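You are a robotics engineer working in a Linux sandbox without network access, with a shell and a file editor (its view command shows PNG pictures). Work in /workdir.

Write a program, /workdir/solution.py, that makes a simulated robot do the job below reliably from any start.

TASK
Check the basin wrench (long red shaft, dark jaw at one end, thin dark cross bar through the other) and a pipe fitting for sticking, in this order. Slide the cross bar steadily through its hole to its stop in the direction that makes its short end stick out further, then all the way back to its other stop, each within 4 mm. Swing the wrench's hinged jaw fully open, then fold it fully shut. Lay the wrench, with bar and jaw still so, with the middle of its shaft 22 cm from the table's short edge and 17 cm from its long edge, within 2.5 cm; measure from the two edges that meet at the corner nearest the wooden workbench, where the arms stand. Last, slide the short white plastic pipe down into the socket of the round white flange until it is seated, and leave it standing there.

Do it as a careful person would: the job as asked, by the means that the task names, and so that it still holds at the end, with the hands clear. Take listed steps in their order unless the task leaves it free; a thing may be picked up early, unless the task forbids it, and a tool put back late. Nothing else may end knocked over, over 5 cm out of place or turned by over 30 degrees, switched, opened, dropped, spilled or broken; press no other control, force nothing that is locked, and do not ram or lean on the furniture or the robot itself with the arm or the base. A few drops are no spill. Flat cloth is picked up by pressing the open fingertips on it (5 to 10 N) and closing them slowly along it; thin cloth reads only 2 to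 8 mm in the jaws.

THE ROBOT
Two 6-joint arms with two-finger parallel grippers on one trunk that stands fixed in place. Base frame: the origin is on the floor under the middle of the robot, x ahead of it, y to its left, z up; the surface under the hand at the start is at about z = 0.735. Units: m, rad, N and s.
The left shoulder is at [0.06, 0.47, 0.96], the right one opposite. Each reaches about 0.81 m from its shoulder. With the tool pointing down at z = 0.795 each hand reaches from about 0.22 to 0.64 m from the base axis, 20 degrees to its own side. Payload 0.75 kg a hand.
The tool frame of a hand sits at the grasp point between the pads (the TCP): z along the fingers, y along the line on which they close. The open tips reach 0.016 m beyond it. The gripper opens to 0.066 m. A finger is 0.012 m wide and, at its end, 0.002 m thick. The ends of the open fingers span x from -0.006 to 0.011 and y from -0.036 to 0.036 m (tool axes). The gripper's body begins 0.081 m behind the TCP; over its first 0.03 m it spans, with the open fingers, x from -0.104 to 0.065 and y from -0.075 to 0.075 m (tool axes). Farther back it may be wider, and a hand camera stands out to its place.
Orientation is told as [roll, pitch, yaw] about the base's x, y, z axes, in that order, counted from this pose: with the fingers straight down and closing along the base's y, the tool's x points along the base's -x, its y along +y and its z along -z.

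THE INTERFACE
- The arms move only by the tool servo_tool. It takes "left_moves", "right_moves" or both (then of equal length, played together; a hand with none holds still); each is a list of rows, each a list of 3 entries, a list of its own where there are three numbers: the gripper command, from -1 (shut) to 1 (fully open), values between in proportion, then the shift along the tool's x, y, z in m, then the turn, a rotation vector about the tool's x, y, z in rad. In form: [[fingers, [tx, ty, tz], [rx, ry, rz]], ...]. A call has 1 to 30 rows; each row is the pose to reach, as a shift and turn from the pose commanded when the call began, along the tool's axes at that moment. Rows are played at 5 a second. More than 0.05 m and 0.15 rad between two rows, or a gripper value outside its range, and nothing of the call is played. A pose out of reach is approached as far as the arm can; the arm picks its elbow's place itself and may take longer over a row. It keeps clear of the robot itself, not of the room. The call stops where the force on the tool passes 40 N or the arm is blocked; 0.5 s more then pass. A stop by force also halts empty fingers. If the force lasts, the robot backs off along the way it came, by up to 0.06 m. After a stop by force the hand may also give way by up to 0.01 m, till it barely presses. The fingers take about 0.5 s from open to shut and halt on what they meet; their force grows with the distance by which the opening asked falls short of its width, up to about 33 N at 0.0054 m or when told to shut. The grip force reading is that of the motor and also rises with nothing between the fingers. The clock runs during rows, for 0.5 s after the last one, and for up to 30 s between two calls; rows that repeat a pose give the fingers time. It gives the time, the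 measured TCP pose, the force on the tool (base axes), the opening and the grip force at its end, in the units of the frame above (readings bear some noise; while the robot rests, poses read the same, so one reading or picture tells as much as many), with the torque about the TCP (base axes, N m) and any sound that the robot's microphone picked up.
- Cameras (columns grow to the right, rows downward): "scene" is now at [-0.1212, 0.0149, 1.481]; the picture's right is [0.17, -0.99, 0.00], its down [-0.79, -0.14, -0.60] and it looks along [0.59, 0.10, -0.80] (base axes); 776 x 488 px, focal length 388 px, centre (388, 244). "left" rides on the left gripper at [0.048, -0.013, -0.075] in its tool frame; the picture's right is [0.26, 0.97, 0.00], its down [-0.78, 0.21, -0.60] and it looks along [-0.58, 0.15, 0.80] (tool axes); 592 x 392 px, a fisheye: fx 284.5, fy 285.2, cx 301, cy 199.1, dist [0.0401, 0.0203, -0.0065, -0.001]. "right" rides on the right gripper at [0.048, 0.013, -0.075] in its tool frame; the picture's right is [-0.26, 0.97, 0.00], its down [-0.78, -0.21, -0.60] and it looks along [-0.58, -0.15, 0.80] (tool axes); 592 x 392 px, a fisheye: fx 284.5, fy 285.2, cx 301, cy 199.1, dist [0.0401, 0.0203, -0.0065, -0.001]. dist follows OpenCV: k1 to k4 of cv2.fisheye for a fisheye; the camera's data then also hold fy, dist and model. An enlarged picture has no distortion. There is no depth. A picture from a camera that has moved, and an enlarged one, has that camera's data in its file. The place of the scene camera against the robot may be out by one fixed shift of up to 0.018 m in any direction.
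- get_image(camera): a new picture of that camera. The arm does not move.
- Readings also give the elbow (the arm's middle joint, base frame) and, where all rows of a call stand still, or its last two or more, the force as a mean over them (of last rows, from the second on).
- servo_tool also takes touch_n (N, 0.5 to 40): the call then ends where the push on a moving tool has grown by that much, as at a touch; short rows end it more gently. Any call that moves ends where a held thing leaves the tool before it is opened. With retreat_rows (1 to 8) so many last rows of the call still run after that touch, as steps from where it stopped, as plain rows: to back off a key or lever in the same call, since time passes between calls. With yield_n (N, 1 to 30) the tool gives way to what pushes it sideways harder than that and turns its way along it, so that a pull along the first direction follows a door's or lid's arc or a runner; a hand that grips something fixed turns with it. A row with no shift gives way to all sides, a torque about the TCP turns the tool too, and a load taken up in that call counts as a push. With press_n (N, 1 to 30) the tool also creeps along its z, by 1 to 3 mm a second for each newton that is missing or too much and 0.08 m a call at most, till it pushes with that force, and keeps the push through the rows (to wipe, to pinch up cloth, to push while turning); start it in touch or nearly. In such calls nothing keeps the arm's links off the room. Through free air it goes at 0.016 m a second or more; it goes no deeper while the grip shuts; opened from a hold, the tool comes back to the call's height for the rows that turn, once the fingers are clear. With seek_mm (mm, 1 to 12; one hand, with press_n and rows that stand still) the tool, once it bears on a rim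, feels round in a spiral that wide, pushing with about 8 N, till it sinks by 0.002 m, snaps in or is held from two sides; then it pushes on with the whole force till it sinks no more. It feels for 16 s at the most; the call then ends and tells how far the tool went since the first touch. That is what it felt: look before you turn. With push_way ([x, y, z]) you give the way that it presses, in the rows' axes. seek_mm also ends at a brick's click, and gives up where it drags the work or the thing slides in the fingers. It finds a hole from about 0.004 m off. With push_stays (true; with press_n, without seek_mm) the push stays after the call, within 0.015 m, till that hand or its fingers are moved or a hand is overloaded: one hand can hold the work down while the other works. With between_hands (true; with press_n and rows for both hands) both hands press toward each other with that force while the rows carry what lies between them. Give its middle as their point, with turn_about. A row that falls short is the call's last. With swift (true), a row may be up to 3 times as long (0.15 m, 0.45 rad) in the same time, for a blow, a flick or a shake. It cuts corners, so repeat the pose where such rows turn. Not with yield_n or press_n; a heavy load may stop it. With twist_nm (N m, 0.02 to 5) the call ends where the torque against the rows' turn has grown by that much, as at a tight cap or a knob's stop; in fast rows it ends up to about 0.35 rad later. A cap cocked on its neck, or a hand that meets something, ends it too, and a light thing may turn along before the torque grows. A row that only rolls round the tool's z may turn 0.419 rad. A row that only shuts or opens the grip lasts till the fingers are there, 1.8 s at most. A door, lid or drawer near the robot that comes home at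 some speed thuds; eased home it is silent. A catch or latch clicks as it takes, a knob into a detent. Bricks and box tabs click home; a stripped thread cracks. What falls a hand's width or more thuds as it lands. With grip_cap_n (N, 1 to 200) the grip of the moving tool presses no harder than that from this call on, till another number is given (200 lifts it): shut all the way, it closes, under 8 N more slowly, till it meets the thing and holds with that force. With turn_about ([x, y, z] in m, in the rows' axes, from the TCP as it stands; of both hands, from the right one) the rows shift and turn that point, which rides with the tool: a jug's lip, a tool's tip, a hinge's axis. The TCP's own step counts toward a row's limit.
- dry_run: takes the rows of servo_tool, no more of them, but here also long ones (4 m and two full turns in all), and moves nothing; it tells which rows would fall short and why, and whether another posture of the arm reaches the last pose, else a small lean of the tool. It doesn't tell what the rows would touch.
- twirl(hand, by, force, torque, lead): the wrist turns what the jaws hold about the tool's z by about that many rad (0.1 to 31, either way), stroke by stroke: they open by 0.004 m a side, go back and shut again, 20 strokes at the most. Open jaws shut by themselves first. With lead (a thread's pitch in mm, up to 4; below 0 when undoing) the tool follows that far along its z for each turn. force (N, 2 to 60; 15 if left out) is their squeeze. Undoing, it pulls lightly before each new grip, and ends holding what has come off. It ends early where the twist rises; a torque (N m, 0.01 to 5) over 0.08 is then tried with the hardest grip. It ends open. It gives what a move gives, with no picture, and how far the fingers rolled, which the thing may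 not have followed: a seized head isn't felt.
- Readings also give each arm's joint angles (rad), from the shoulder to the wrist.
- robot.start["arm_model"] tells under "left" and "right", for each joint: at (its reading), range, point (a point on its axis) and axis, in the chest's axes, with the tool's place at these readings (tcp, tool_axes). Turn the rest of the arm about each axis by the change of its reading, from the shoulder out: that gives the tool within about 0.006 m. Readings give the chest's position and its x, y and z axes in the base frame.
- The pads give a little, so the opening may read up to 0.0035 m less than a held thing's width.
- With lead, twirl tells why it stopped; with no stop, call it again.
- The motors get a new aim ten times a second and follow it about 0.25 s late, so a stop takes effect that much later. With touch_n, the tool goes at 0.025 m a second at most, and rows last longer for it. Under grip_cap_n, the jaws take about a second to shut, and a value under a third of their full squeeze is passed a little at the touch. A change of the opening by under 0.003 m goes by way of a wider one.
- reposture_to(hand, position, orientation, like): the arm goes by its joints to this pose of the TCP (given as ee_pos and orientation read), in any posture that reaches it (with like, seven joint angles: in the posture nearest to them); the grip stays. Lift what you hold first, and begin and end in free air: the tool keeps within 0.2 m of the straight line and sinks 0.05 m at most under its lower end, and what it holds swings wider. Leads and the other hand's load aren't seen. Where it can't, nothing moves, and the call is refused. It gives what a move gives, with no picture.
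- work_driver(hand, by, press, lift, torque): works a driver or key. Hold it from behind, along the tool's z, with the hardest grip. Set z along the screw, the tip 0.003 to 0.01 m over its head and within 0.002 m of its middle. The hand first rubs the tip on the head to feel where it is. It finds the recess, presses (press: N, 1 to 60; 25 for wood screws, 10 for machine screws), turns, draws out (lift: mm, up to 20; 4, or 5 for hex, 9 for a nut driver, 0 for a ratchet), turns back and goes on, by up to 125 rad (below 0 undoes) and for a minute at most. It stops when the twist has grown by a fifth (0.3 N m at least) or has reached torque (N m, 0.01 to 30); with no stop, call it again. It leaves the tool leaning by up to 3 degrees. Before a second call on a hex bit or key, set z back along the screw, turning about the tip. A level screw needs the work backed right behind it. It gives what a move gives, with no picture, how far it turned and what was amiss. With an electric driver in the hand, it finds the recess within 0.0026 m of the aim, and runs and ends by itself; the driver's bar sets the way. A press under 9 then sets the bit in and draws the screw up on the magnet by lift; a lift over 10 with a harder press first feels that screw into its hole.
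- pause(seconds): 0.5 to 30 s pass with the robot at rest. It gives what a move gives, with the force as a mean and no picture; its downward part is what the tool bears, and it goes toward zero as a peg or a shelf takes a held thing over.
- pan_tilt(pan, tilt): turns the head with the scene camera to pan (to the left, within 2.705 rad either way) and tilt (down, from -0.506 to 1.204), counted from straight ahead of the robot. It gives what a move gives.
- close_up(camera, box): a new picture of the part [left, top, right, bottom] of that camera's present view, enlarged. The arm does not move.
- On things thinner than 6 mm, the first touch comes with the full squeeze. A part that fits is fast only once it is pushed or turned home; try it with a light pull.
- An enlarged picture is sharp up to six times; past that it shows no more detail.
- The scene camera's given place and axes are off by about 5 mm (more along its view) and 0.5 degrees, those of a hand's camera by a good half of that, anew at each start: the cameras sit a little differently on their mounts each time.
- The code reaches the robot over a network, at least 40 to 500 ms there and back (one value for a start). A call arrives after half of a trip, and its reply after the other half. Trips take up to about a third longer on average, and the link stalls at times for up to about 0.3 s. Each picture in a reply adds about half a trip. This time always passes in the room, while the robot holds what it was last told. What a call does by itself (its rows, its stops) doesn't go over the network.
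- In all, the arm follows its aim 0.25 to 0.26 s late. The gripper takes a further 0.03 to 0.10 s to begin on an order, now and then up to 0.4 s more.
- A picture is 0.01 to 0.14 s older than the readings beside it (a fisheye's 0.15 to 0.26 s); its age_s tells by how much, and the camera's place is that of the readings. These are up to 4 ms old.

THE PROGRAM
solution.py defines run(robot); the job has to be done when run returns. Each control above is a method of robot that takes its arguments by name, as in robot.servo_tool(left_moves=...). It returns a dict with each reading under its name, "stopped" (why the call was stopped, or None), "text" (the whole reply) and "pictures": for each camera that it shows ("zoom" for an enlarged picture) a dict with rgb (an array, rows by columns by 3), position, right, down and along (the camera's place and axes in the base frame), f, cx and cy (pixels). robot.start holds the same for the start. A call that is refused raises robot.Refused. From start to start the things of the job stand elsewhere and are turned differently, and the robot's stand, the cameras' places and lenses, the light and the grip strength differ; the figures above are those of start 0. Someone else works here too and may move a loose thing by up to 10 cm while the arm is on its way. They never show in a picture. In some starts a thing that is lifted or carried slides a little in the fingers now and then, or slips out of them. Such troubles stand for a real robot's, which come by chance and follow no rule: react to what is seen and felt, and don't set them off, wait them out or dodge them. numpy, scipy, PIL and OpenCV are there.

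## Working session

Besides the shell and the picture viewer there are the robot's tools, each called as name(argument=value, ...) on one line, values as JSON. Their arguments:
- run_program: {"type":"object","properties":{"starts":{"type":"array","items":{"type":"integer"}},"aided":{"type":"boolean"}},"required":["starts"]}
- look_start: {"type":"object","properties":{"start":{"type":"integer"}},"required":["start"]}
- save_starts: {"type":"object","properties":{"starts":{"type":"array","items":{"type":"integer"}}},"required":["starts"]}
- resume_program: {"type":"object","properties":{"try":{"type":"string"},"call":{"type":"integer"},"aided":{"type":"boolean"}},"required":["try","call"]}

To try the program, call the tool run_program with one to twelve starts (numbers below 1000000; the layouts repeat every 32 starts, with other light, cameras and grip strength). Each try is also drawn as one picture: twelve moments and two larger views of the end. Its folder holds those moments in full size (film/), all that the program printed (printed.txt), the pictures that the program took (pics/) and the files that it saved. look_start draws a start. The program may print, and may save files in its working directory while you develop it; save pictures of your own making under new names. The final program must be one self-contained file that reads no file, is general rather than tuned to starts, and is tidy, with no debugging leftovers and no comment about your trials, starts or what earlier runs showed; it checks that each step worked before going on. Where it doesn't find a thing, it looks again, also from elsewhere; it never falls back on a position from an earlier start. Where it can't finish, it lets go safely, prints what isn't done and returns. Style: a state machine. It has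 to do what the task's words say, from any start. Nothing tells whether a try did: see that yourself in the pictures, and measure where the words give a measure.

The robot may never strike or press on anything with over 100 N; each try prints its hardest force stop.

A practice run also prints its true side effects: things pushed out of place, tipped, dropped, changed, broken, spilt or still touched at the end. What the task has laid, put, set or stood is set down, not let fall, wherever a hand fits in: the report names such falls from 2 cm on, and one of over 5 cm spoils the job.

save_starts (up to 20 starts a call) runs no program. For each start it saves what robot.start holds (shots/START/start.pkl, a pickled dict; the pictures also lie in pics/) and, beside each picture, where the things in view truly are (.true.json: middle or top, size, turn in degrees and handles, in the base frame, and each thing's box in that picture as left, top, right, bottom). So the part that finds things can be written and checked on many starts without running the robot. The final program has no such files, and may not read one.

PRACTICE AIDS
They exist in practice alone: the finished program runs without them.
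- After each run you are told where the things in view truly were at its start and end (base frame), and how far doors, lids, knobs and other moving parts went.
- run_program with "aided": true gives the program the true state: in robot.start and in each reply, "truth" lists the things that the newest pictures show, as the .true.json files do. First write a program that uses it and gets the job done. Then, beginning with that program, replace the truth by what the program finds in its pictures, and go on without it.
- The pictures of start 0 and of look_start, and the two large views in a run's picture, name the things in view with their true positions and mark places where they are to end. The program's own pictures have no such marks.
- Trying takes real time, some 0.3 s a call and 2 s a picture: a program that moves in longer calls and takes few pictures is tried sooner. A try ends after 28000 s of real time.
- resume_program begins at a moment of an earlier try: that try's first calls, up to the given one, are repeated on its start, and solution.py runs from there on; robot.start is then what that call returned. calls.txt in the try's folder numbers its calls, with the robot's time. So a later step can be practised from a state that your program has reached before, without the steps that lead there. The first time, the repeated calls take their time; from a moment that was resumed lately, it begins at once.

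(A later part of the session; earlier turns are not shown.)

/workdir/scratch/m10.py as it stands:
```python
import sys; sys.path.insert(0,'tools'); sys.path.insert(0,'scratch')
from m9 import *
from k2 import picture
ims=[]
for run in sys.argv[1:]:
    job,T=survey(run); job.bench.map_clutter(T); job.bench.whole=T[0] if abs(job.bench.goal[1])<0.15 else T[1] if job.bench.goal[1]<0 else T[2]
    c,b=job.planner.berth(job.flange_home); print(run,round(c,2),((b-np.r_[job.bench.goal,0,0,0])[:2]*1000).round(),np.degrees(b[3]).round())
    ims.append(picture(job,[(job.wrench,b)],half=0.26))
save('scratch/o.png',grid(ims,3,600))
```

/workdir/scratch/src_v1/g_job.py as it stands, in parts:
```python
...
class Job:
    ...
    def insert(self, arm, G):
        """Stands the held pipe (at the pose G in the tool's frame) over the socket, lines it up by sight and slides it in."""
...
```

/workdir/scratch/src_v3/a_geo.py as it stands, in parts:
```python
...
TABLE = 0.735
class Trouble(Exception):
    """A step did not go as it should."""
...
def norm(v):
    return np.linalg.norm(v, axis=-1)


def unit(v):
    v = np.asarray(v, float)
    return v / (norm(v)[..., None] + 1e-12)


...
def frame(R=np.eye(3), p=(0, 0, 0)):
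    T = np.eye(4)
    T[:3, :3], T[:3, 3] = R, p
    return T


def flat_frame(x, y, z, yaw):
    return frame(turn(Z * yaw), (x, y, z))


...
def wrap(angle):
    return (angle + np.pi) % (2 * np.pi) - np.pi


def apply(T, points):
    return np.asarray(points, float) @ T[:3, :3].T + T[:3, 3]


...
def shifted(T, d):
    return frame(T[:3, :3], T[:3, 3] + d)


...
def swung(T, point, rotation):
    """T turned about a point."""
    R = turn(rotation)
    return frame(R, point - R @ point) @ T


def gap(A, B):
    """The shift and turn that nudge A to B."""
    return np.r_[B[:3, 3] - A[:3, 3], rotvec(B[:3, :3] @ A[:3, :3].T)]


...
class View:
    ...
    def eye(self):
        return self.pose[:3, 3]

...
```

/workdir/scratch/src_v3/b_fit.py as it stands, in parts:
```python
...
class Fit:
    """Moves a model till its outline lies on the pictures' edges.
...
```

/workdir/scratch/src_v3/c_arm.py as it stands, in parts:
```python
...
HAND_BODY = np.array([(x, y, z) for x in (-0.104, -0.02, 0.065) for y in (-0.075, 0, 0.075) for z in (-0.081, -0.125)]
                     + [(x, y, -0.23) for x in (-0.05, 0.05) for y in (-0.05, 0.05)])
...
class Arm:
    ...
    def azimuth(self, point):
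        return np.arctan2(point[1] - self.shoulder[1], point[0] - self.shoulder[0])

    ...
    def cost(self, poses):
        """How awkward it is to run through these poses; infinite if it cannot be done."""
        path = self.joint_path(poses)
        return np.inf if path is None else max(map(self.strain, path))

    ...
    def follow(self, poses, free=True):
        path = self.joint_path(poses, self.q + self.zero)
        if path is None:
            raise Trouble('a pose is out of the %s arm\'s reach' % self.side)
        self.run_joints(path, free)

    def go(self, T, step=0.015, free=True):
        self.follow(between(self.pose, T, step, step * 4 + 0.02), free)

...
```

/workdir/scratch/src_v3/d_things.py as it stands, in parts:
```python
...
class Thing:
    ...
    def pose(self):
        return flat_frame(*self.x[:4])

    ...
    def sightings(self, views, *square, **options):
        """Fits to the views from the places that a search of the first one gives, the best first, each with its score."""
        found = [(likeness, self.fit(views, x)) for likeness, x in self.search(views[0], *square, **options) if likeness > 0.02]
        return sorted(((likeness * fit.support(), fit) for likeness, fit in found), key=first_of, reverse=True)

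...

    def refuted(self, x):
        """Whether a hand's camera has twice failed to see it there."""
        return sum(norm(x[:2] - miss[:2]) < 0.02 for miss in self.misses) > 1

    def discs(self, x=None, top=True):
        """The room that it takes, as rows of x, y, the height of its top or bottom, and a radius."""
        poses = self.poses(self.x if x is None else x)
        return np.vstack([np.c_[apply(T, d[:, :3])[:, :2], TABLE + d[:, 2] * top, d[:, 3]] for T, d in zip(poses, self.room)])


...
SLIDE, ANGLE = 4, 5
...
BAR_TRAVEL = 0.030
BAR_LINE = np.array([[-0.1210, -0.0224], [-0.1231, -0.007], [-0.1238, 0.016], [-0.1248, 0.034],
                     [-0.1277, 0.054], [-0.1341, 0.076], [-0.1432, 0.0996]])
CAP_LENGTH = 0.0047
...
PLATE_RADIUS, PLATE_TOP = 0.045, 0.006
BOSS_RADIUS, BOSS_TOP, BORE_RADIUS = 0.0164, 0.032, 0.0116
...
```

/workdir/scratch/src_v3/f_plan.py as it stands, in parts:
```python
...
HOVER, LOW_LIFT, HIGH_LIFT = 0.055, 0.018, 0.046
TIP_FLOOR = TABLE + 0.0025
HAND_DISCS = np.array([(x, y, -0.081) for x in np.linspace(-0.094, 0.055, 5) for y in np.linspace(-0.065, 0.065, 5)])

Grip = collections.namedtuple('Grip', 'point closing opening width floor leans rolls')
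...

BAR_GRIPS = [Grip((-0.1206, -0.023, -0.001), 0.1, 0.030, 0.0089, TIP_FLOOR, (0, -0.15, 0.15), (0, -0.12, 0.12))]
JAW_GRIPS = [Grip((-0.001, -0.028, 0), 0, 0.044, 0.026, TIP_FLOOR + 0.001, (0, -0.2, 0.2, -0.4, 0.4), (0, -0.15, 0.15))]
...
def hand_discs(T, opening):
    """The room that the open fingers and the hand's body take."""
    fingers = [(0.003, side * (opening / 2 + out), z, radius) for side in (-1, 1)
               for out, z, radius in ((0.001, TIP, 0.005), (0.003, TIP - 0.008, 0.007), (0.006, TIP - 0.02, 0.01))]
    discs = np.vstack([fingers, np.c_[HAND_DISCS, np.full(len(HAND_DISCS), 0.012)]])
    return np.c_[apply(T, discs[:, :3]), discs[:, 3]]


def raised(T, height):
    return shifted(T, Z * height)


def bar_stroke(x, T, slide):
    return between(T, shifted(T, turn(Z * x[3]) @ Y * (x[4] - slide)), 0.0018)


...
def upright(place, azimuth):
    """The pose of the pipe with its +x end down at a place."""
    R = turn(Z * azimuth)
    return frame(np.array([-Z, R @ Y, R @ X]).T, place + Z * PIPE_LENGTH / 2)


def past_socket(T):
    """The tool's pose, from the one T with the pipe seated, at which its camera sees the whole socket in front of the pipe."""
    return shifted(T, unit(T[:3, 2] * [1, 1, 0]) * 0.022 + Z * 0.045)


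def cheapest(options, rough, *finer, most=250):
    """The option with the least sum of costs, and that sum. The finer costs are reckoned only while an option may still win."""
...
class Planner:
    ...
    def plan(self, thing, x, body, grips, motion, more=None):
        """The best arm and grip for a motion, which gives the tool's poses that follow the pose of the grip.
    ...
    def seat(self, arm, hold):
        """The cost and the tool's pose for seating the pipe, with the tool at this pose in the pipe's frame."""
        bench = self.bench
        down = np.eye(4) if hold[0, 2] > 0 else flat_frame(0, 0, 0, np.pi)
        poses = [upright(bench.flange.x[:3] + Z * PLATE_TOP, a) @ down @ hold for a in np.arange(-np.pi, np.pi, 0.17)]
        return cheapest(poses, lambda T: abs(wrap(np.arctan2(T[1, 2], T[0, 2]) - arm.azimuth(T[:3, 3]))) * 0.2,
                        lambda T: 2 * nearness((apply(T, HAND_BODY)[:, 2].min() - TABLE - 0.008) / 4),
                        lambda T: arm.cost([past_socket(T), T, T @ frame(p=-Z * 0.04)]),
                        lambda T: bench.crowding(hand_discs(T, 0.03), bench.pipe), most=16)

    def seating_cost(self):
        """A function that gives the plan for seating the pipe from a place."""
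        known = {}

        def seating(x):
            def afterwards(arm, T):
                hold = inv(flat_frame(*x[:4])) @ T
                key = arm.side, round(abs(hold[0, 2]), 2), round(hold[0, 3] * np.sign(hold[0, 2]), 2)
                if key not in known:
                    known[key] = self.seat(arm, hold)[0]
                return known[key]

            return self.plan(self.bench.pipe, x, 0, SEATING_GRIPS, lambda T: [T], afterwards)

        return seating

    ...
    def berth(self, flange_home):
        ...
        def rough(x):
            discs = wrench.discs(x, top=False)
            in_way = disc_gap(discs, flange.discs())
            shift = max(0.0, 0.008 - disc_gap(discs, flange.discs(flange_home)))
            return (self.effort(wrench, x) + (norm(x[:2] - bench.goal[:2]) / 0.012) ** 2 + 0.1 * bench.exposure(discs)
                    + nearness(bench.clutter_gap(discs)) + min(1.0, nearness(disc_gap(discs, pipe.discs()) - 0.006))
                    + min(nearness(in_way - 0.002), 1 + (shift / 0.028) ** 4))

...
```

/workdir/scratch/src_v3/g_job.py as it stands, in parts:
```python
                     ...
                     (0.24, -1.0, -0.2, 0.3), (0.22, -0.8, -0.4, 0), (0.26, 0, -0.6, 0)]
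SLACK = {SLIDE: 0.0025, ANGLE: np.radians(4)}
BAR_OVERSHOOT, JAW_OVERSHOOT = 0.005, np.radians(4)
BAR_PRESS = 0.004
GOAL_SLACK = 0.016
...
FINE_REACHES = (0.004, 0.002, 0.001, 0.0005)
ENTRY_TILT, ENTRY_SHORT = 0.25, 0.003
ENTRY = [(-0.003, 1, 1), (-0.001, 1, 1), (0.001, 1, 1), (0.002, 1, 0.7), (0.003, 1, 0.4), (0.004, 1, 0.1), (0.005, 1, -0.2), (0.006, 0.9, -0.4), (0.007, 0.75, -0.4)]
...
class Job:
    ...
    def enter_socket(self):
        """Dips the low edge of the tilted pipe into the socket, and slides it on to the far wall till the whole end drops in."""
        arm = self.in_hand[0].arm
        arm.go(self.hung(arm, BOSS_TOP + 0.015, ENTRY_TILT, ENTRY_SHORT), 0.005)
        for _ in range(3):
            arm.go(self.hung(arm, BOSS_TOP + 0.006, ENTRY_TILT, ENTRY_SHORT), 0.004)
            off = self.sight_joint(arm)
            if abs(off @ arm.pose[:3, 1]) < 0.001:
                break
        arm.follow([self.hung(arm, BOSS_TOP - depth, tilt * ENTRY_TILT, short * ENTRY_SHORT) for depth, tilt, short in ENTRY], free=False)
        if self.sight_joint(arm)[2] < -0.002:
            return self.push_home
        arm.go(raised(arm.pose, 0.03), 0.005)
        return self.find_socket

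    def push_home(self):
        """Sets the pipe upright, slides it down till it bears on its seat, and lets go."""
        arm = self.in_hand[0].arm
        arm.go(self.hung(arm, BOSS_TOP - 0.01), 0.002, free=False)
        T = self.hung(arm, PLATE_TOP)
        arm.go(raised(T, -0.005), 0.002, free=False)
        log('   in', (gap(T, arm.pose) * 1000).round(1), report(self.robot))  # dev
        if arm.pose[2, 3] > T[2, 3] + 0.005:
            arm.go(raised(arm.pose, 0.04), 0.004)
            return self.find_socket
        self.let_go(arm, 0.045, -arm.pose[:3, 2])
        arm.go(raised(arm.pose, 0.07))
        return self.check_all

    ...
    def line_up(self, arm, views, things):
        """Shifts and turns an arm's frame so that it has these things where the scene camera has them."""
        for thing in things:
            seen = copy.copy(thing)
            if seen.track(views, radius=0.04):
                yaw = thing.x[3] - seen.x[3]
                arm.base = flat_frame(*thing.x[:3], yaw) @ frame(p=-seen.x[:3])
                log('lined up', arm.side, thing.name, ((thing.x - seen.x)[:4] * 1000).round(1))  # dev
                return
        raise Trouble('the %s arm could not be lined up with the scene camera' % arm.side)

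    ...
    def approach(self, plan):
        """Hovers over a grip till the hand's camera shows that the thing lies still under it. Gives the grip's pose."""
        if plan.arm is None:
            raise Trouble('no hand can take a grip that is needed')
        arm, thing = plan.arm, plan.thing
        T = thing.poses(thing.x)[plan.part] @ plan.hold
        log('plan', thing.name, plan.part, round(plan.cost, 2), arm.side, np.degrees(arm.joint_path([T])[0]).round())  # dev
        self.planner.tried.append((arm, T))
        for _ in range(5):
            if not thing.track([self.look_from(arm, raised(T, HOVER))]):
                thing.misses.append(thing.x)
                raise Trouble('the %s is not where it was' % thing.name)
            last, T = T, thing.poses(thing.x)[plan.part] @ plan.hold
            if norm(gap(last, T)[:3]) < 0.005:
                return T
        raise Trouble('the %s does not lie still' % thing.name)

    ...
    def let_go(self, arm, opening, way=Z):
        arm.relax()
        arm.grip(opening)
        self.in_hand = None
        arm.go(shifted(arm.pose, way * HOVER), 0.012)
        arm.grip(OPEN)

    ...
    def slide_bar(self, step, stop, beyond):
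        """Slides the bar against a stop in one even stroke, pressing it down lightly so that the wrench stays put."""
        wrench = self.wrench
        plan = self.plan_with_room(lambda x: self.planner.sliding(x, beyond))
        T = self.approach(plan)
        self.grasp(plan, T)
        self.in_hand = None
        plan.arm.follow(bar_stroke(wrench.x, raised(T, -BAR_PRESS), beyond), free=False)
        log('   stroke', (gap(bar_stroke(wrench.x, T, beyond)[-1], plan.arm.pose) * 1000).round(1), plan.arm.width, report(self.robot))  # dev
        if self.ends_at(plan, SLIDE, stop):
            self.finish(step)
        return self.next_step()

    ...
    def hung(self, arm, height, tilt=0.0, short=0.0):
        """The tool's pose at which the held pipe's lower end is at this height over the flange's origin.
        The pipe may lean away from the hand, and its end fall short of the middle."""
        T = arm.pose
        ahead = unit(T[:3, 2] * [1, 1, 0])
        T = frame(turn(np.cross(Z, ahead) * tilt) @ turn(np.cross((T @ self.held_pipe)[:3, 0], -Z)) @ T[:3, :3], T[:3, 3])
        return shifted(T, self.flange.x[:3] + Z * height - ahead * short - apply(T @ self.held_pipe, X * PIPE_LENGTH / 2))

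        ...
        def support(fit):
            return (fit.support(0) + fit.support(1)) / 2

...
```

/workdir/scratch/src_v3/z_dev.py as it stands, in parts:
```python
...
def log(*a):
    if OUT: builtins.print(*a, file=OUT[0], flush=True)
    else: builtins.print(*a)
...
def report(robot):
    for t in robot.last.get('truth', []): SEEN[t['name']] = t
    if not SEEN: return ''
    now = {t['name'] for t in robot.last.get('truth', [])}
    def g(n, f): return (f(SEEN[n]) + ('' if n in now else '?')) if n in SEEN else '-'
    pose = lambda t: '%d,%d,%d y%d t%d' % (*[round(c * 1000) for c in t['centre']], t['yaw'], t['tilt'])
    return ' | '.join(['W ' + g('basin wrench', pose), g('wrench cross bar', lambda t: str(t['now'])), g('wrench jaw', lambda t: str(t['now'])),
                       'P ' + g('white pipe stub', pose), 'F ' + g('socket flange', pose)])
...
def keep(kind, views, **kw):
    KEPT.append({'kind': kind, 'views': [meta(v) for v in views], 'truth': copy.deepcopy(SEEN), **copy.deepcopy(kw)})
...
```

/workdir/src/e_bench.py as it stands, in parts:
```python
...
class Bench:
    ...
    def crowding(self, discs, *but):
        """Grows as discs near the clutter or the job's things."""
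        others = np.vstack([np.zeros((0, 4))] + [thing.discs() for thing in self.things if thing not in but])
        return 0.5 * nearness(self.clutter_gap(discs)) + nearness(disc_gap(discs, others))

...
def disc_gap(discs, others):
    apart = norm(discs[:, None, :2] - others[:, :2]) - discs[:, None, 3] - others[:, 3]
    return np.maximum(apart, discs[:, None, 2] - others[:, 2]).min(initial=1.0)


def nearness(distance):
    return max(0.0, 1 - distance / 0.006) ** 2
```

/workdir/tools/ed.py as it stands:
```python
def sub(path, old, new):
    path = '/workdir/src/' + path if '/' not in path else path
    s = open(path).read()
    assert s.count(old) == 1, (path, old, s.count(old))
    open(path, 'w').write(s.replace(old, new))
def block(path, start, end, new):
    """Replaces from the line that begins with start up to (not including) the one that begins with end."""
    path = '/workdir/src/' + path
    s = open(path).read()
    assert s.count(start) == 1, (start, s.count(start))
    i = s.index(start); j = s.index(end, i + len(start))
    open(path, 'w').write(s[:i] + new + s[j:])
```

View /workdir/scratch/o.png

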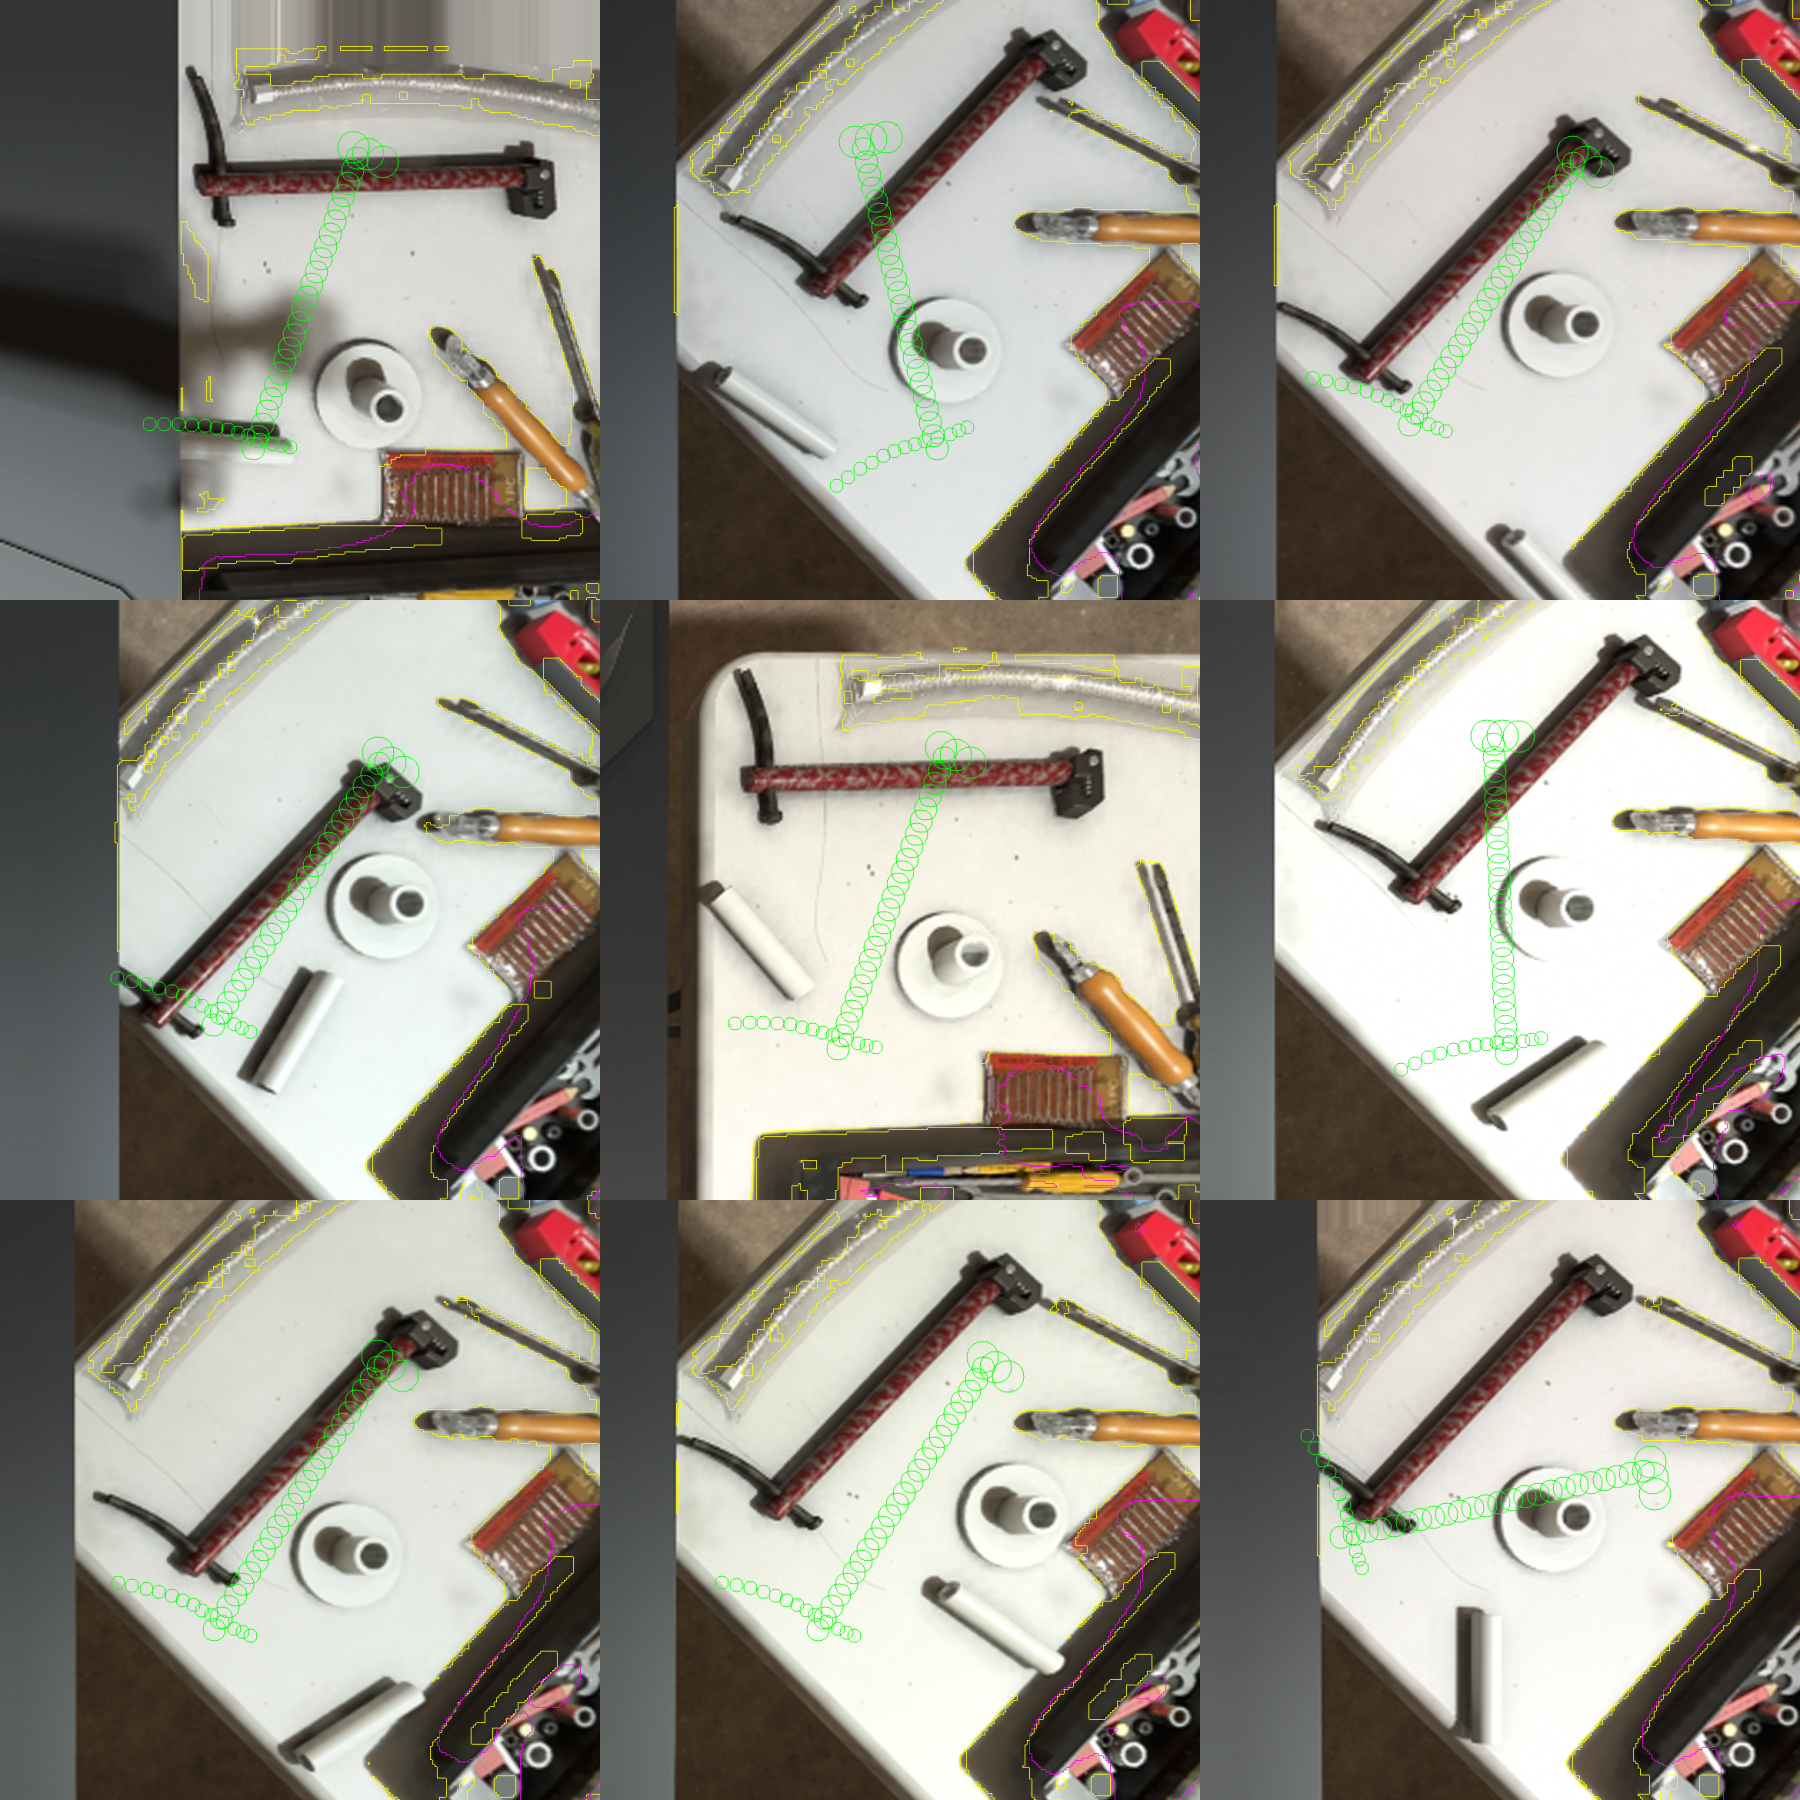

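```bash
cd /workdir; python3 - <<'E'
import sys; sys.path.insert(0,'tools')
from ed import sub, block
sub('f_plan.py','''            shift = max(0.0, 0.008 - disc_gap(discs, flange.discs(flange_home)))
''','''            shift = max(0.0, PLATE_RADIUS + 0.008 - (norm(discs[:, :2] - flange_home[:2]) - discs[:, 3]).min())
''')
sub('f_plan.py','(shift / 0.028) ** 4','(shift / 0.032) ** 4')
sub('f_plan.py','Grip((-0.1206, -0.023, -0.001), 0.1, 0.030, 0.0089, TIP_FLOOR,','Grip((-0.1206, -0.0225, -0.001), 0.1, 0.030, 0.0089, TIP_FLOOR + 0.001,')
sub('d_things.py','''BAR_LINE = np.array([[-0.1210, -0.0224], [-0.1231, -0.007], [-0.1238, 0.016], [-0.1248, 0.034],
                     [-0.1277, 0.054], [-0.1341, 0.076], [-0.1432, 0.0996]])''','''BAR_LINE = np.array([[-0.1210, -0.0218], [-0.1231, -0.0064], [-0.1238, 0.0166], [-0.1248, 0.0346],
                     [-0.1277, 0.0546], [-0.1341, 0.0766], [-0.1432, 0.1002]])''')
sub('d_things.py','''    def refuted(self, x):''','''    def in_depth(self, views, radius):
        """Its place, with the height, as views from several sides have it; None if they don't show it."""
        fits = []
        for height in (0, -0.005, 0.005):
            trial = copy.copy(self)
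            trial.x = np.r_[self.x[:2], self.x[2] + height, self.x[3:]]
            fits += [Fit(views, self.bodies, self.poses, fit.x, np.r_[self.spread[:2], 0.005, self.spread[3:]], self.reaches)
                     for _, fit in trial.sightings(views, trial.x, radius, 0.12, count=2)[:1]]
        best = max(fits, key=Fit.support, default=None)
        log('   depth', [(round(float(f.support()), 2), round((f.x[2] - self.x[2]) * 1000, 1)) for f in fits])  # dev
        return best.x if best and best.support() > self.least_support else None

    def refuted(self, x):''')
block('g_job.py','''        for thing in things:
            seen = copy.copy(thing)''','''        raise Trouble('the %s arm could not be lined up''','''        for thing in things:
            keep('track', views, name=thing.name, x=thing.x, radius=0.06)  # dev
            seen = thing.in_depth(views, 0.06)
            if seen is not None:
                arm.base = flat_frame(*thing.x[:3], thing.x[3] - seen[3]) @ frame(p=-seen[:3])
                log('lined up', arm.side, thing.name, ((thing.x - seen)[:4] * 1000).round(1))  # dev
                return
''')
sub('g_job.py','''SLACK = {SLIDE: 0.0025, ANGLE: np.radians(4)}
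BAR_OVERSHOOT, JAW_OVERSHOOT = 0.005, np.radians(4)
BAR_PRESS = 0.004''','''SLACK = {SLIDE: 0.002, ANGLE: np.radians(4)}
BAR_OVERSHOOT, JAW_OVERSHOOT = 0.011, np.radians(4)
BAR_PRESS = 0.008''')
sub('g_job.py','''        plan.arm.follow(bar_stroke(wrench.x, raised(T, -BAR_PRESS), beyond), free=False)''','''        pressed = raised(T, plan.arm.pose[2, 3] - T[2, 3] - BAR_PRESS)
        plan.arm.follow([pressed] * 2 + bar_stroke(wrench.x, pressed, beyond), free=False)''')
sub('g_job.py','''        for _ in range(3):
            arm.go(self.hung(arm, BOSS_TOP + 0.006''','''        for _ in range(5):
            arm.go(self.hung(arm, BOSS_TOP + 0.007''')
block('g_job.py','''        arm.go(self.hung(arm, BOSS_TOP - 0.01), 0.002, free=False)''','''        self.let_go(arm, 0.045,''','''        for height, push, slack in ((BOSS_TOP - 0.014, 0, 0.007), (PLATE_TOP, 0.005, 0.005)):
            T = self.hung(arm, height)
            arm.go(raised(T, -push), 0.002, free=False)
            log('   in', (gap(T, arm.pose) * 1000).round(1), report(self.robot))  # dev
            if arm.pose[2, 3] > T[2, 3] + slack:
                arm.go(raised(arm.pose, 0.04), 0.004)
                return self.find_socket
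''')
E
sed -n '/def push_home/,/def check_all/p' src/g_job.py; python3 scratch/m10.py 032_start37 032_start10 032_start8 032_start4 031_start28 032_start24 032_start16 032_start31 030_start1
```

```text
    def push_home(self):
        """Sets the pipe upright, slides it down till it bears on its seat, and lets go."""
        arm = self.in_hand[0].arm
        for height, push, slack in ((BOSS_TOP - 0.014, 0, 0.007), (PLATE_TOP, 0.005, 0.005)):
            T = self.hung(arm, height)
            arm.go(raised(T, -push), 0.002, free=False)
            log('   in', (gap(T, arm.pose) * 1000).round(1), report(self.robot))  # dev
            if arm.pose[2, 3] > T[2, 3] + slack:
                arm.go(raised(arm.pose, 0.04), 0.004)
                return self.find_socket
        self.let_go(arm, 0.045, -arm.pose[:3, 2])
        arm.go(raised(arm.pose, 0.07))
        return self.check_all

    def check_all(self):
032_start37 2.34 [ 4. -4.] 70.0
032_start10 2.44 [ 0. -4.] 12.0
032_start8 2.23 [-8.  4.] 58.0
032_start4 0.49 [-4.  4.] 58.0
031_start28 1.64 [-8. -4.] 70.0
032_start24 1.99 [0. 0.] 92.0
032_start16 1.72 [-4.  0.] 58.0
032_start31 0.68 [0. 0.] 58.0
030_start1 2.61 [-8.  0.] 58.0
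```

```bash
cd /workdir; python3 - <<'E'
import sys; sys.path.insert(0,'tools')
from ed import sub, block
sub('f_plan.py','''def past_socket(T):
    """The tool's pose, from the one T with the pipe seated, at which its camera sees the whole socket in front of the pipe."""
    return shifted(T, unit(T[:3, 2] * [1, 1, 0]) * 0.022 + Z * 0.045)
''','''def heading(T):
    """The level way in which the fingers point."""
    return unit(T[:3, 2] * [1, 1, 0])


def past_socket(T):
    """The tool's pose, from the one T with the pipe seated, at which its camera sees the whole socket in front of the pipe."""
    return shifted(T, heading(T) * 0.022 + Z * 0.045)
''')
sub('f_plan.py','''TIP_FLOOR = TABLE + 0.0025
''','''TIP_FLOOR = TABLE + 0.0025
ENTRY_TILT = 0.25
''')
block('f_plan.py','''        bench = self.bench
        down = np.eye(4)''','''    def seating_cost''','''        bench, seat = self.bench, self.bench.flange.x[:3] + Z * PLATE_TOP

        def reach(T):
            tilted = raised(swung(T, seat, np.cross(Z, heading(T)) * ENTRY_TILT), BOSS_TOP)
            return arm.cost([past_socket(T), tilted, T, T @ frame(p=-Z * 0.04)])

        down = np.eye(4) if hold[0, 2] > 0 else flat_frame(0, 0, 0, np.pi)
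        poses = [upright(seat, a) @ down @ hold for a in np.arange(-np.pi, np.pi, 0.17)]
        return cheapest(poses, lambda T: abs(wrap(np.arctan2(T[1, 2], T[0, 2]) - arm.azimuth(T[:3, 3]))) * 0.2,
                        lambda T: 2 * nearness((apply(T, HAND_BODY)[:, 2].min() - TABLE - 0.008) / 4),
                        reach, lambda T: bench.crowding(hand_discs(T, 0.03), bench.pipe), most=16)

''')
sub('g_job.py','ENTRY_TILT, ENTRY_SHORT = 0.25, 0.003','ENTRY_SHORT = 0.003')
sub('g_job.py','''        T = arm.pose
        ahead = unit(T[:3, 2] * [1, 1, 0])
''','''        T, ahead = arm.pose, heading(arm.pose)
''')
E
tools/build.sh
```

```text
(no output)
```

run_program(starts=[4,13,11,12,15,17], aided=true)

```text
start 4: the program ran to its end; ended at 373 s after 160 calls; force stops 0; side effects: none; picture: runs/035_start4/film.png
truly, at the start (base frame, m): wrench cross bar middle [0.232, 0.001, 0.744], slid to 0.008 (shut 0.0, open 0.03); wrench jaw middle [0.451, 0.168, 0.746], turned to 0.2 degrees (shut 0.0, open 60.0); basin wrench middle [0.343, 0.072, 0.745], turned 46.0 degrees; white pipe stub middle [0.368, -0.037, 0.746], turned 60.0 degrees; socket flange middle [0.447, 0.071, 0.751], turned 38.0 degrees; bagged supply tube middle [0.344, 0.286, 0.745], turned 43.0 degrees; rubber eraser block middle [0.517, -0.142, 0.747], turned 35.0 degrees; square key middle [0.544, -0.14, 0.742], turned -56.0 degrees; large roller wheel middle [0.501, 0.14, 0.747], turned to 0.7 degrees (shut 0.0, open 360.0); dark nut middle [0.552, -0.13, 0.741], turned 45.0 degrees; rubber stopper middle [0.539, -0.167, 0.746], turned 45.0 degrees; carpenter pencil middle [0.569, -0.104, 0.741], turned 27.0 degrees; brass slug middle [0.565, -0.121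, 0.741], turned 45.0 degrees; steel coupler middle [0.569, -0.141, 0.744], turned 45.0 degrees; midget wrench pouch middle [0.587, 0.056, 0.738], turned 44.0 degrees; rubber washer middle [0.587, -0.12, 0.74], turned 45.0 degrees
truly, at the end (base frame, m): wrench cross bar middle [0.279, -0.015, 0.744], slid to 0.0 (shut 0.0, open 0.03); wrench jaw middle [0.467, 0.188, 0.746], turned to 0.2 degrees (shut 0.0, open 60.0); basin wrench middle [0.38, 0.073, 0.745], turned 58.0 degrees; white pipe stub middle [0.448, 0.07, 0.796], turned 66.0 degrees; socket flange middle [0.448, 0.07, 0.751], turned 37.0 degrees; bagged supply tube middle [0.344, 0.286, 0.745], turned 43.0 degrees
truly, parts that move: wrench cross bar slides from 0 (shut) to 30 (open) mm: 8 at the start, -0 to 30 on the way, 0 at the end; wrench jaw turns from 0 (shut) to 60 (open) degrees: 0.2 at the start, -0 to 60 on the way, 0.2 at the end; large roller wheel turns from 0 (shut) to 360 (open) degrees: 0.7 at the start, 0.7 to 0.7 on the way, 0.7 at the end; left tool box latch turns from 0 (shut) to 100 (open) degrees: 84 at the start, 84 to 84 on the way, 84 at the end; small roller wheel turns from 0 (shut) to 360 (open) degrees: 0.4 at the start, 0.4 to 0.4 on the way, 0.4 at the end
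The job is done.

start 13: the program ran to its end; ended at 648 s after 282 calls; force stops 0; side effects: emery strip tipped; emery strip was pushed out of place; picture: runs/035_start13/film.png
truly, at the start (base frame, m): wrench cross bar middle [0.231, 0.023, 0.744], slid to 0.008 (shut 0.0, open 0.03); wrench jaw middle [0.45, 0.19, 0.746], turned to 0.2 degrees (shut 0.0, open 60.0); basin wrench middle [0.342, 0.094, 0.745], turned 46.0 degrees; white pipe stub middle [0.438, -0.064, 0.746], turned -138.0 degrees; socket flange middle [0.438, 0.071, 0.751], turned 30.0 degrees; brad box middle [0.569, 0.353, 0.746], turned 108.0 degrees; bagged supply tube middle [0.344, 0.286, 0.745], turned 43.0 degrees; solder spool middle [0.645, 0.325, 0.756], turned 5.0 degrees; large roller wheel middle [0.501, 0.14, 0.747], turned to 0.7 degrees (shut 0.0, open 360.0); torpedo level middle [0.647, 0.234, 0.747], turned 136.0 degrees; spline roller middle [0.59, 0.135, 0.747], turned -3.0 degrees; square key middle [0.544, -0.14, 0.742], turned -56.0 degrees; rubber stopper middle [0.539, -0.167, 0.746], turned 45.0 degrees; bagged drain plug middle [0.73, 0.245, 0.775], turned -45.0 degrees; large screwdriver middle [0.604, 0.193, 0.748], turned 153.0 degrees; steel coupler middle [0.569, -0.141, 0.744], turned 45.0 degrees
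truly, at the end (base frame, m): wrench cross bar middle [0.347, -0.058, 0.744], slid to 0.0 (shut 0.0, open 0.03); wrench jaw middle [0.377, 0.217, 0.746], turned to 0.0 degrees (shut 0.0, open 60.0); basin wrench middle [0.375, 0.073, 0.745], turned 95.0 degrees; folding table top [0.742, -0.106, 0.735], turned -45.0 degrees; white pipe stub middle [0.449, 0.083, 0.796], turned 132.0 degrees; socket flange middle [0.449, 0.083, 0.751], turned 29.0 degrees; bagged supply tube middle [0.344, 0.286, 0.745], turned 43.0 degrees; left tool box latch middle [0.701, -0.408, 0.924], turned to 84.0 degrees (shut 0.0, open 100.0)
truly, parts that move: wrench cross bar slides from 0 (shut) to 30 (open) mm: 8 at the start, -0 to 30 on the way, 0 at the end; wrench jaw turns from 0 (shut) to 60 (open) degrees: 0.2 at the start, -0 to 60 on the way, 0 at the end; large roller wheel turns from 0 (shut) to 360 (open) degrees: 0.7 at the start, 0.7 to 0.7 on the way, 0.7 at the end; left tool box latch turns from 0 (shut) to 100 (open) degrees: 84 at the start, 84 to 84 on the way, 84 at the end; small roller wheel turns from 0 (shut) to 360 (open) degrees: 0.4 at the start, 0.4 to 0.4 on the way, 0.4 at the end
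Trouble: the pipe is not in the fingers as it should be
Trouble: the pipe is not in the fingers as it should be
The job is done.

start 11: the program ran to its end; ended at 508 s after 230 calls; force stops 0; side effects: none; picture: runs/035_start11/film.png
truly, at the start (base frame, m): wrench cross bar middle [0.235, 0.009, 0.744], slid to 0.008 (shut 0.0, open 0.03); wrench jaw middle [0.454, 0.176, 0.746], turned to 0.2 degrees (shut 0.0, open 60.0); basin wrench middle [0.346, 0.08, 0.745], turned 46.0 degrees; white pipe stub middle [0.348, -0.066, 0.746], turned -176.0 degrees; socket flange middle [0.47, 0.016, 0.751], turned 144.0 degrees; bagged supply tube middle [0.379, 0.251, 0.745], turned 43.0 degrees; rubber eraser block middle [0.552, -0.177, 0.747], turned 35.0 degrees; brad box middle [0.604, 0.317, 0.746], turned 108.0 degrees; square key middle [0.58, -0.175, 0.742], turned -56.0 degrees; rubber stopper middle [0.574, -0.202, 0.746], turned 45.0 degrees; dark nut middle [0.588, -0.166, 0.741], turned 45.0 degrees; carpenter pencil middle [0.604, -0.139, 0.741], turned 27.0 degrees; brass slug middle [0.6, -0.157, 0.741], turned 45.0 degrees; steel coupler middle [0.604, -0.177, 0.744], turned 45.0 degrees; rubber washer middle [0.623, -0.156, 0.74], turned 45.0 degrees; large roller wheel middle [0.537, 0.104, 0.747], turned to 0.7 degrees (shut 0.0, open 360.0)
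truly, at the end (base frame, m): wrench cross bar middle [0.306, -0.031, 0.744], slid to 0.0 (shut 0.0, open 0.03); wrench jaw middle [0.518, 0.147, 0.746], turned to 0.0 degrees (shut 0.0, open 60.0); basin wrench middle [0.417, 0.044, 0.745], turned 51.0 degrees; white pipe stub middle [0.484, 0.016, 0.796], turned 104.0 degrees; socket flange middle [0.484, 0.016, 0.751], turned 147.0 degrees; bagged supply tube middle [0.379, 0.251, 0.745], turned 43.0 degrees
truly, parts that move: wrench cross bar slides from 0 (shut) to 30 (open) mm: 8 at the start, -0 to 30 on the way, 0 at the end; wrench jaw turns from 0 (shut) to 60 (open) degrees: 0.2 at the start, -0 to 60 on the way, 0 at the end; large roller wheel turns from 0 (shut) to 360 (open) degrees: 0.7 at the start, 0.7 to 0.7 on the way, 0.7 at the end; small roller wheel turns from 0 (shut) to 360 (open) degrees: 0.4 at the start, 0.4 to 0.4 on the way, 0.4 at the end; left tool box latch turns from 0 (shut) to 100 (open) degrees: 84 at the start, 84 to 84 on the way, 84 at the end
The job is done.

start 12: the program ran to its end; ended at 626 s after 286 calls; force stops 0; side effects: none; picture: runs/035_start12/film.png
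truly, at the start (base frame, m): wrench cross bar middle [0.241, 0.063, 0.744], slid to 0.008 (shut 0.0, open 0.03); wrench jaw middle [0.46, 0.229, 0.746], turned to 0.2 degrees (shut 0.0, open 60.0); basin wrench middle [0.352, 0.134, 0.745], turned 46.0 degrees; white pipe stub middle [0.351, -0.069, 0.746], turned 53.0 degrees; socket flange middle [0.501, -0.068, 0.751], turned -131.0 degrees; bagged supply tube middle [0.379, 0.251, 0.745], turned 43.0 degrees; brad box middle [0.604, 0.317, 0.746], turned 108.0 degrees; large roller wheel middle [0.537, 0.104, 0.747], turned to 0.7 degrees (shut 0.0, open 360.0); solder spool middle [0.681, 0.29, 0.756], turned 5.0 degrees; rubber eraser block middle [0.552, -0.177, 0.747], turned 35.0 degrees
truly, at the end (base frame, m): wrench cross bar middle [0.277, 0.044, 0.744], slid to 0.0 (shut 0.0, open 0.03); wrench jaw middle [0.553, 0.061, 0.746], turned to 0.0 degrees (shut 0.0, open 60.0); basin wrench middle [0.41, 0.038, 0.745], turned 14.0 degrees; white pipe stub middle [0.498, -0.07, 0.796], turned -29.0 degrees; socket flange middle [0.498, -0.07, 0.751], turned -132.0 degrees; bagged supply tube middle [0.379, 0.251, 0.745], turned 43.0 degrees
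truly, parts that move: wrench cross bar slides from 0 (shut) to 30 (open) mm: 8 at the start, -0 to 30 on the way, 0 at the end; wrench jaw turns from 0 (shut) to 60 (open) degrees: 0.2 at the start, -0 to 60 on the way, 0 at the end; large roller wheel turns from 0 (shut) to 360 (open) degrees: 0.7 at the start, 0.7 to 0.7 on the way, 0.7 at the end; small roller wheel turns from 0 (shut) to 360 (open) degrees: 0.4 at the start, 0.4 to 0.4 on the way, 0.4 at the end; left tool box latch turns from 0 (shut) to 100 (open) degrees: 84 at the start, 84 to 84 on the way, 84 at the end
Trouble: the white pipe is not where it was set down
Trouble: the flange is not where it was
Trouble: the flange is not where it was
Trouble: the white pipe is not where it was
Trouble: the pipe is not in the fingers as it should be
The job is done.

start 15: the program ran to its end; ended at 533 s after 226 calls; force stops 0; side effects: none; picture: runs/035_start15/film.png
truly, at the start (base frame, m): wrench cross bar middle [0.239, 0.049, 0.744], slid to 0.008 (shut 0.0, open 0.03); wrench jaw middle [0.458, 0.216, 0.746], turned to 0.2 degrees (shut 0.0, open 60.0); basin wrench middle [0.35, 0.121, 0.745], turned 46.0 degrees; white pipe stub middle [0.301, -0.054, 0.746], turned -72.0 degrees; socket flange middle [0.512, -0.052, 0.751], turned 42.0 degrees; bagged supply tube middle [0.379, 0.251, 0.745], turned 43.0 degrees; rubber eraser block middle [0.552, -0.177, 0.747], turned 35.0 degrees; brad box middle [0.604, 0.317, 0.746], turned 108.0 degrees; square key middle [0.58, -0.175, 0.742], turned -56.0 degrees; rubber stopper middle [0.574, -0.202, 0.746], turned 45.0 degrees; dark nut middle [0.588, -0.166, 0.741], turned 45.0 degrees; large roller wheel middle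 [0.537, 0.104, 0.747], turned to 0.7 degrees (shut 0.0, open 360.0); carpenter pencil middle [0.604, -0.139, 0.741], turned 27.0 degrees; brass slug middle [0.6, -0.157, 0.741], turned 45.0 degrees; steel coupler middle [0.604, -0.177, 0.744], turned 45.0 degrees; rubber washer middle [0.623, -0.156, 0.74], turned 45.0 degrees
truly, at the end (base frame, m): wrench cross bar middle [0.414, -0.093, 0.744], slid to 0.0008 (shut 0.0, open 0.03); wrench jaw middle [0.388, 0.182, 0.746], turned to -0.0 degrees (shut 0.0, open 60.0); basin wrench middle [0.416, 0.041, 0.745], turned 106.0 degrees; folding table top [0.778, -0.141, 0.735], turned -45.0 degrees; white pipe stub middle [0.527, -0.049, 0.796], turned 99.0 degrees; socket flange middle [0.527, -0.049, 0.751], turned 42.0 degrees; bagged supply tube middle [0.379, 0.251, 0.745], turned 43.0 degrees
truly, parts that move: wrench cross bar slides from 0 (shut) to 30 (open) mm: 8 at the start, -0 to 30 on the way, 0.8 at the end; wrench jaw turns from 0 (shut) to 60 (open) degrees: 0.2 at the start, 0 to 60 on the way, -0 at the end; large roller wheel turns from 0 (shut) to 360 (open) degrees: 0.7 at the start, 0.7 to 0.7 on the way, 0.7 at the end; small roller wheel turns from 0 (shut) to 360 (open) degrees: 0.4 at the start, 0.4 to 0.4 on the way, 0.4 at the end; left tool box latch turns from 0 (shut) to 100 (open) degrees: 84 at the start, 84 to 84 on the way, 84 at the end
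Trouble: the white pipe is not where it was
Trouble: the white pipe is not where it was
Trouble: the white pipe is not where it was
The job is done.

start 17: the program ran to its end; ended at 403 s after 198 calls; force stops 0; side effects: none; picture: runs/035_start17/film.png
truly, at the start (base frame, m): wrench cross bar middle [0.246, -0.012, 0.744], slid to 0.008 (shut 0.0, open 0.03); wrench jaw middle [0.465, 0.155, 0.746], turned to 0.2 degrees (shut 0.0, open 60.0); basin wrench middle [0.357, 0.06, 0.745], turned 46.0 degrees; white pipe stub middle [0.39, -0.124, 0.746], turned 102.0 degrees; socket flange middle [0.447, 0.02, 0.751], turned 87.0 degrees; bagged supply tube middle [0.379, 0.251, 0.745], turned 43.0 degrees; rubber eraser block middle [0.552, -0.177, 0.747], turned 35.0 degrees; square key middle [0.58, -0.175, 0.742], turned -56.0 degrees; rubber stopper middle [0.574, -0.202, 0.746], turned 45.0 degrees; dark nut middle [0.588, -0.166, 0.741], turned 45.0 degrees; brass slug middle [0.6, -0.157, 0.741], turned 45.0 degrees; carpenter pencil middle [0.604, -0.139, 0.741], turned 27.0 degrees; steel coupler middle [0.604, -0.177, 0.744], turned 45.0 degrees; rubber washer middle [0.623, -0.156, 0.74], turned 45.0 degrees; large socket middle [0.636, -0.143, 0.748], turned 45.0 degrees; large roller wheel middle [0.537, 0.104, 0.747], turned to 0.7 degrees (shut 0.0, open 360.0)
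truly, at the end (base frame, m): wrench cross bar middle [0.297, -0.02, 0.744], slid to 0.0002 (shut 0.0, open 0.03); wrench jaw middle [0.521, 0.141, 0.746], turned to -0.0 degrees (shut 0.0, open 60.0); basin wrench middle [0.413, 0.046, 0.745], turned 47.0 degrees; folding table top [0.778, -0.141, 0.735], turned -45.0 degrees; white pipe stub middle [0.46, 0.006, 0.796], turned -8.0 degrees; socket flange middle [0.46, 0.006, 0.751], turned 88.0 degrees; bagged supply tube middle [0.379, 0.251, 0.745], turned 43.0 degrees
truly, parts that move: wrench cross bar slides from 0 (shut) to 30 (open) mm: 8 at the start, -0 to 30 on the way, 0.2 at the end; wrench jaw turns from 0 (shut) to 60 (open) degrees: 0.2 at the start, 0 to 60 on the way, -0 at the end; large roller wheel turns from 0 (shut) to 360 (open) degrees: 0.7 at the start, 0.2 to 0.7 on the way, 0.2 at the end; small roller wheel turns from 0 (shut) to 360 (open) degrees: 0.4 at the start, 0.4 to 0.4 on the way, 0.4 at the end
The job is done.
```

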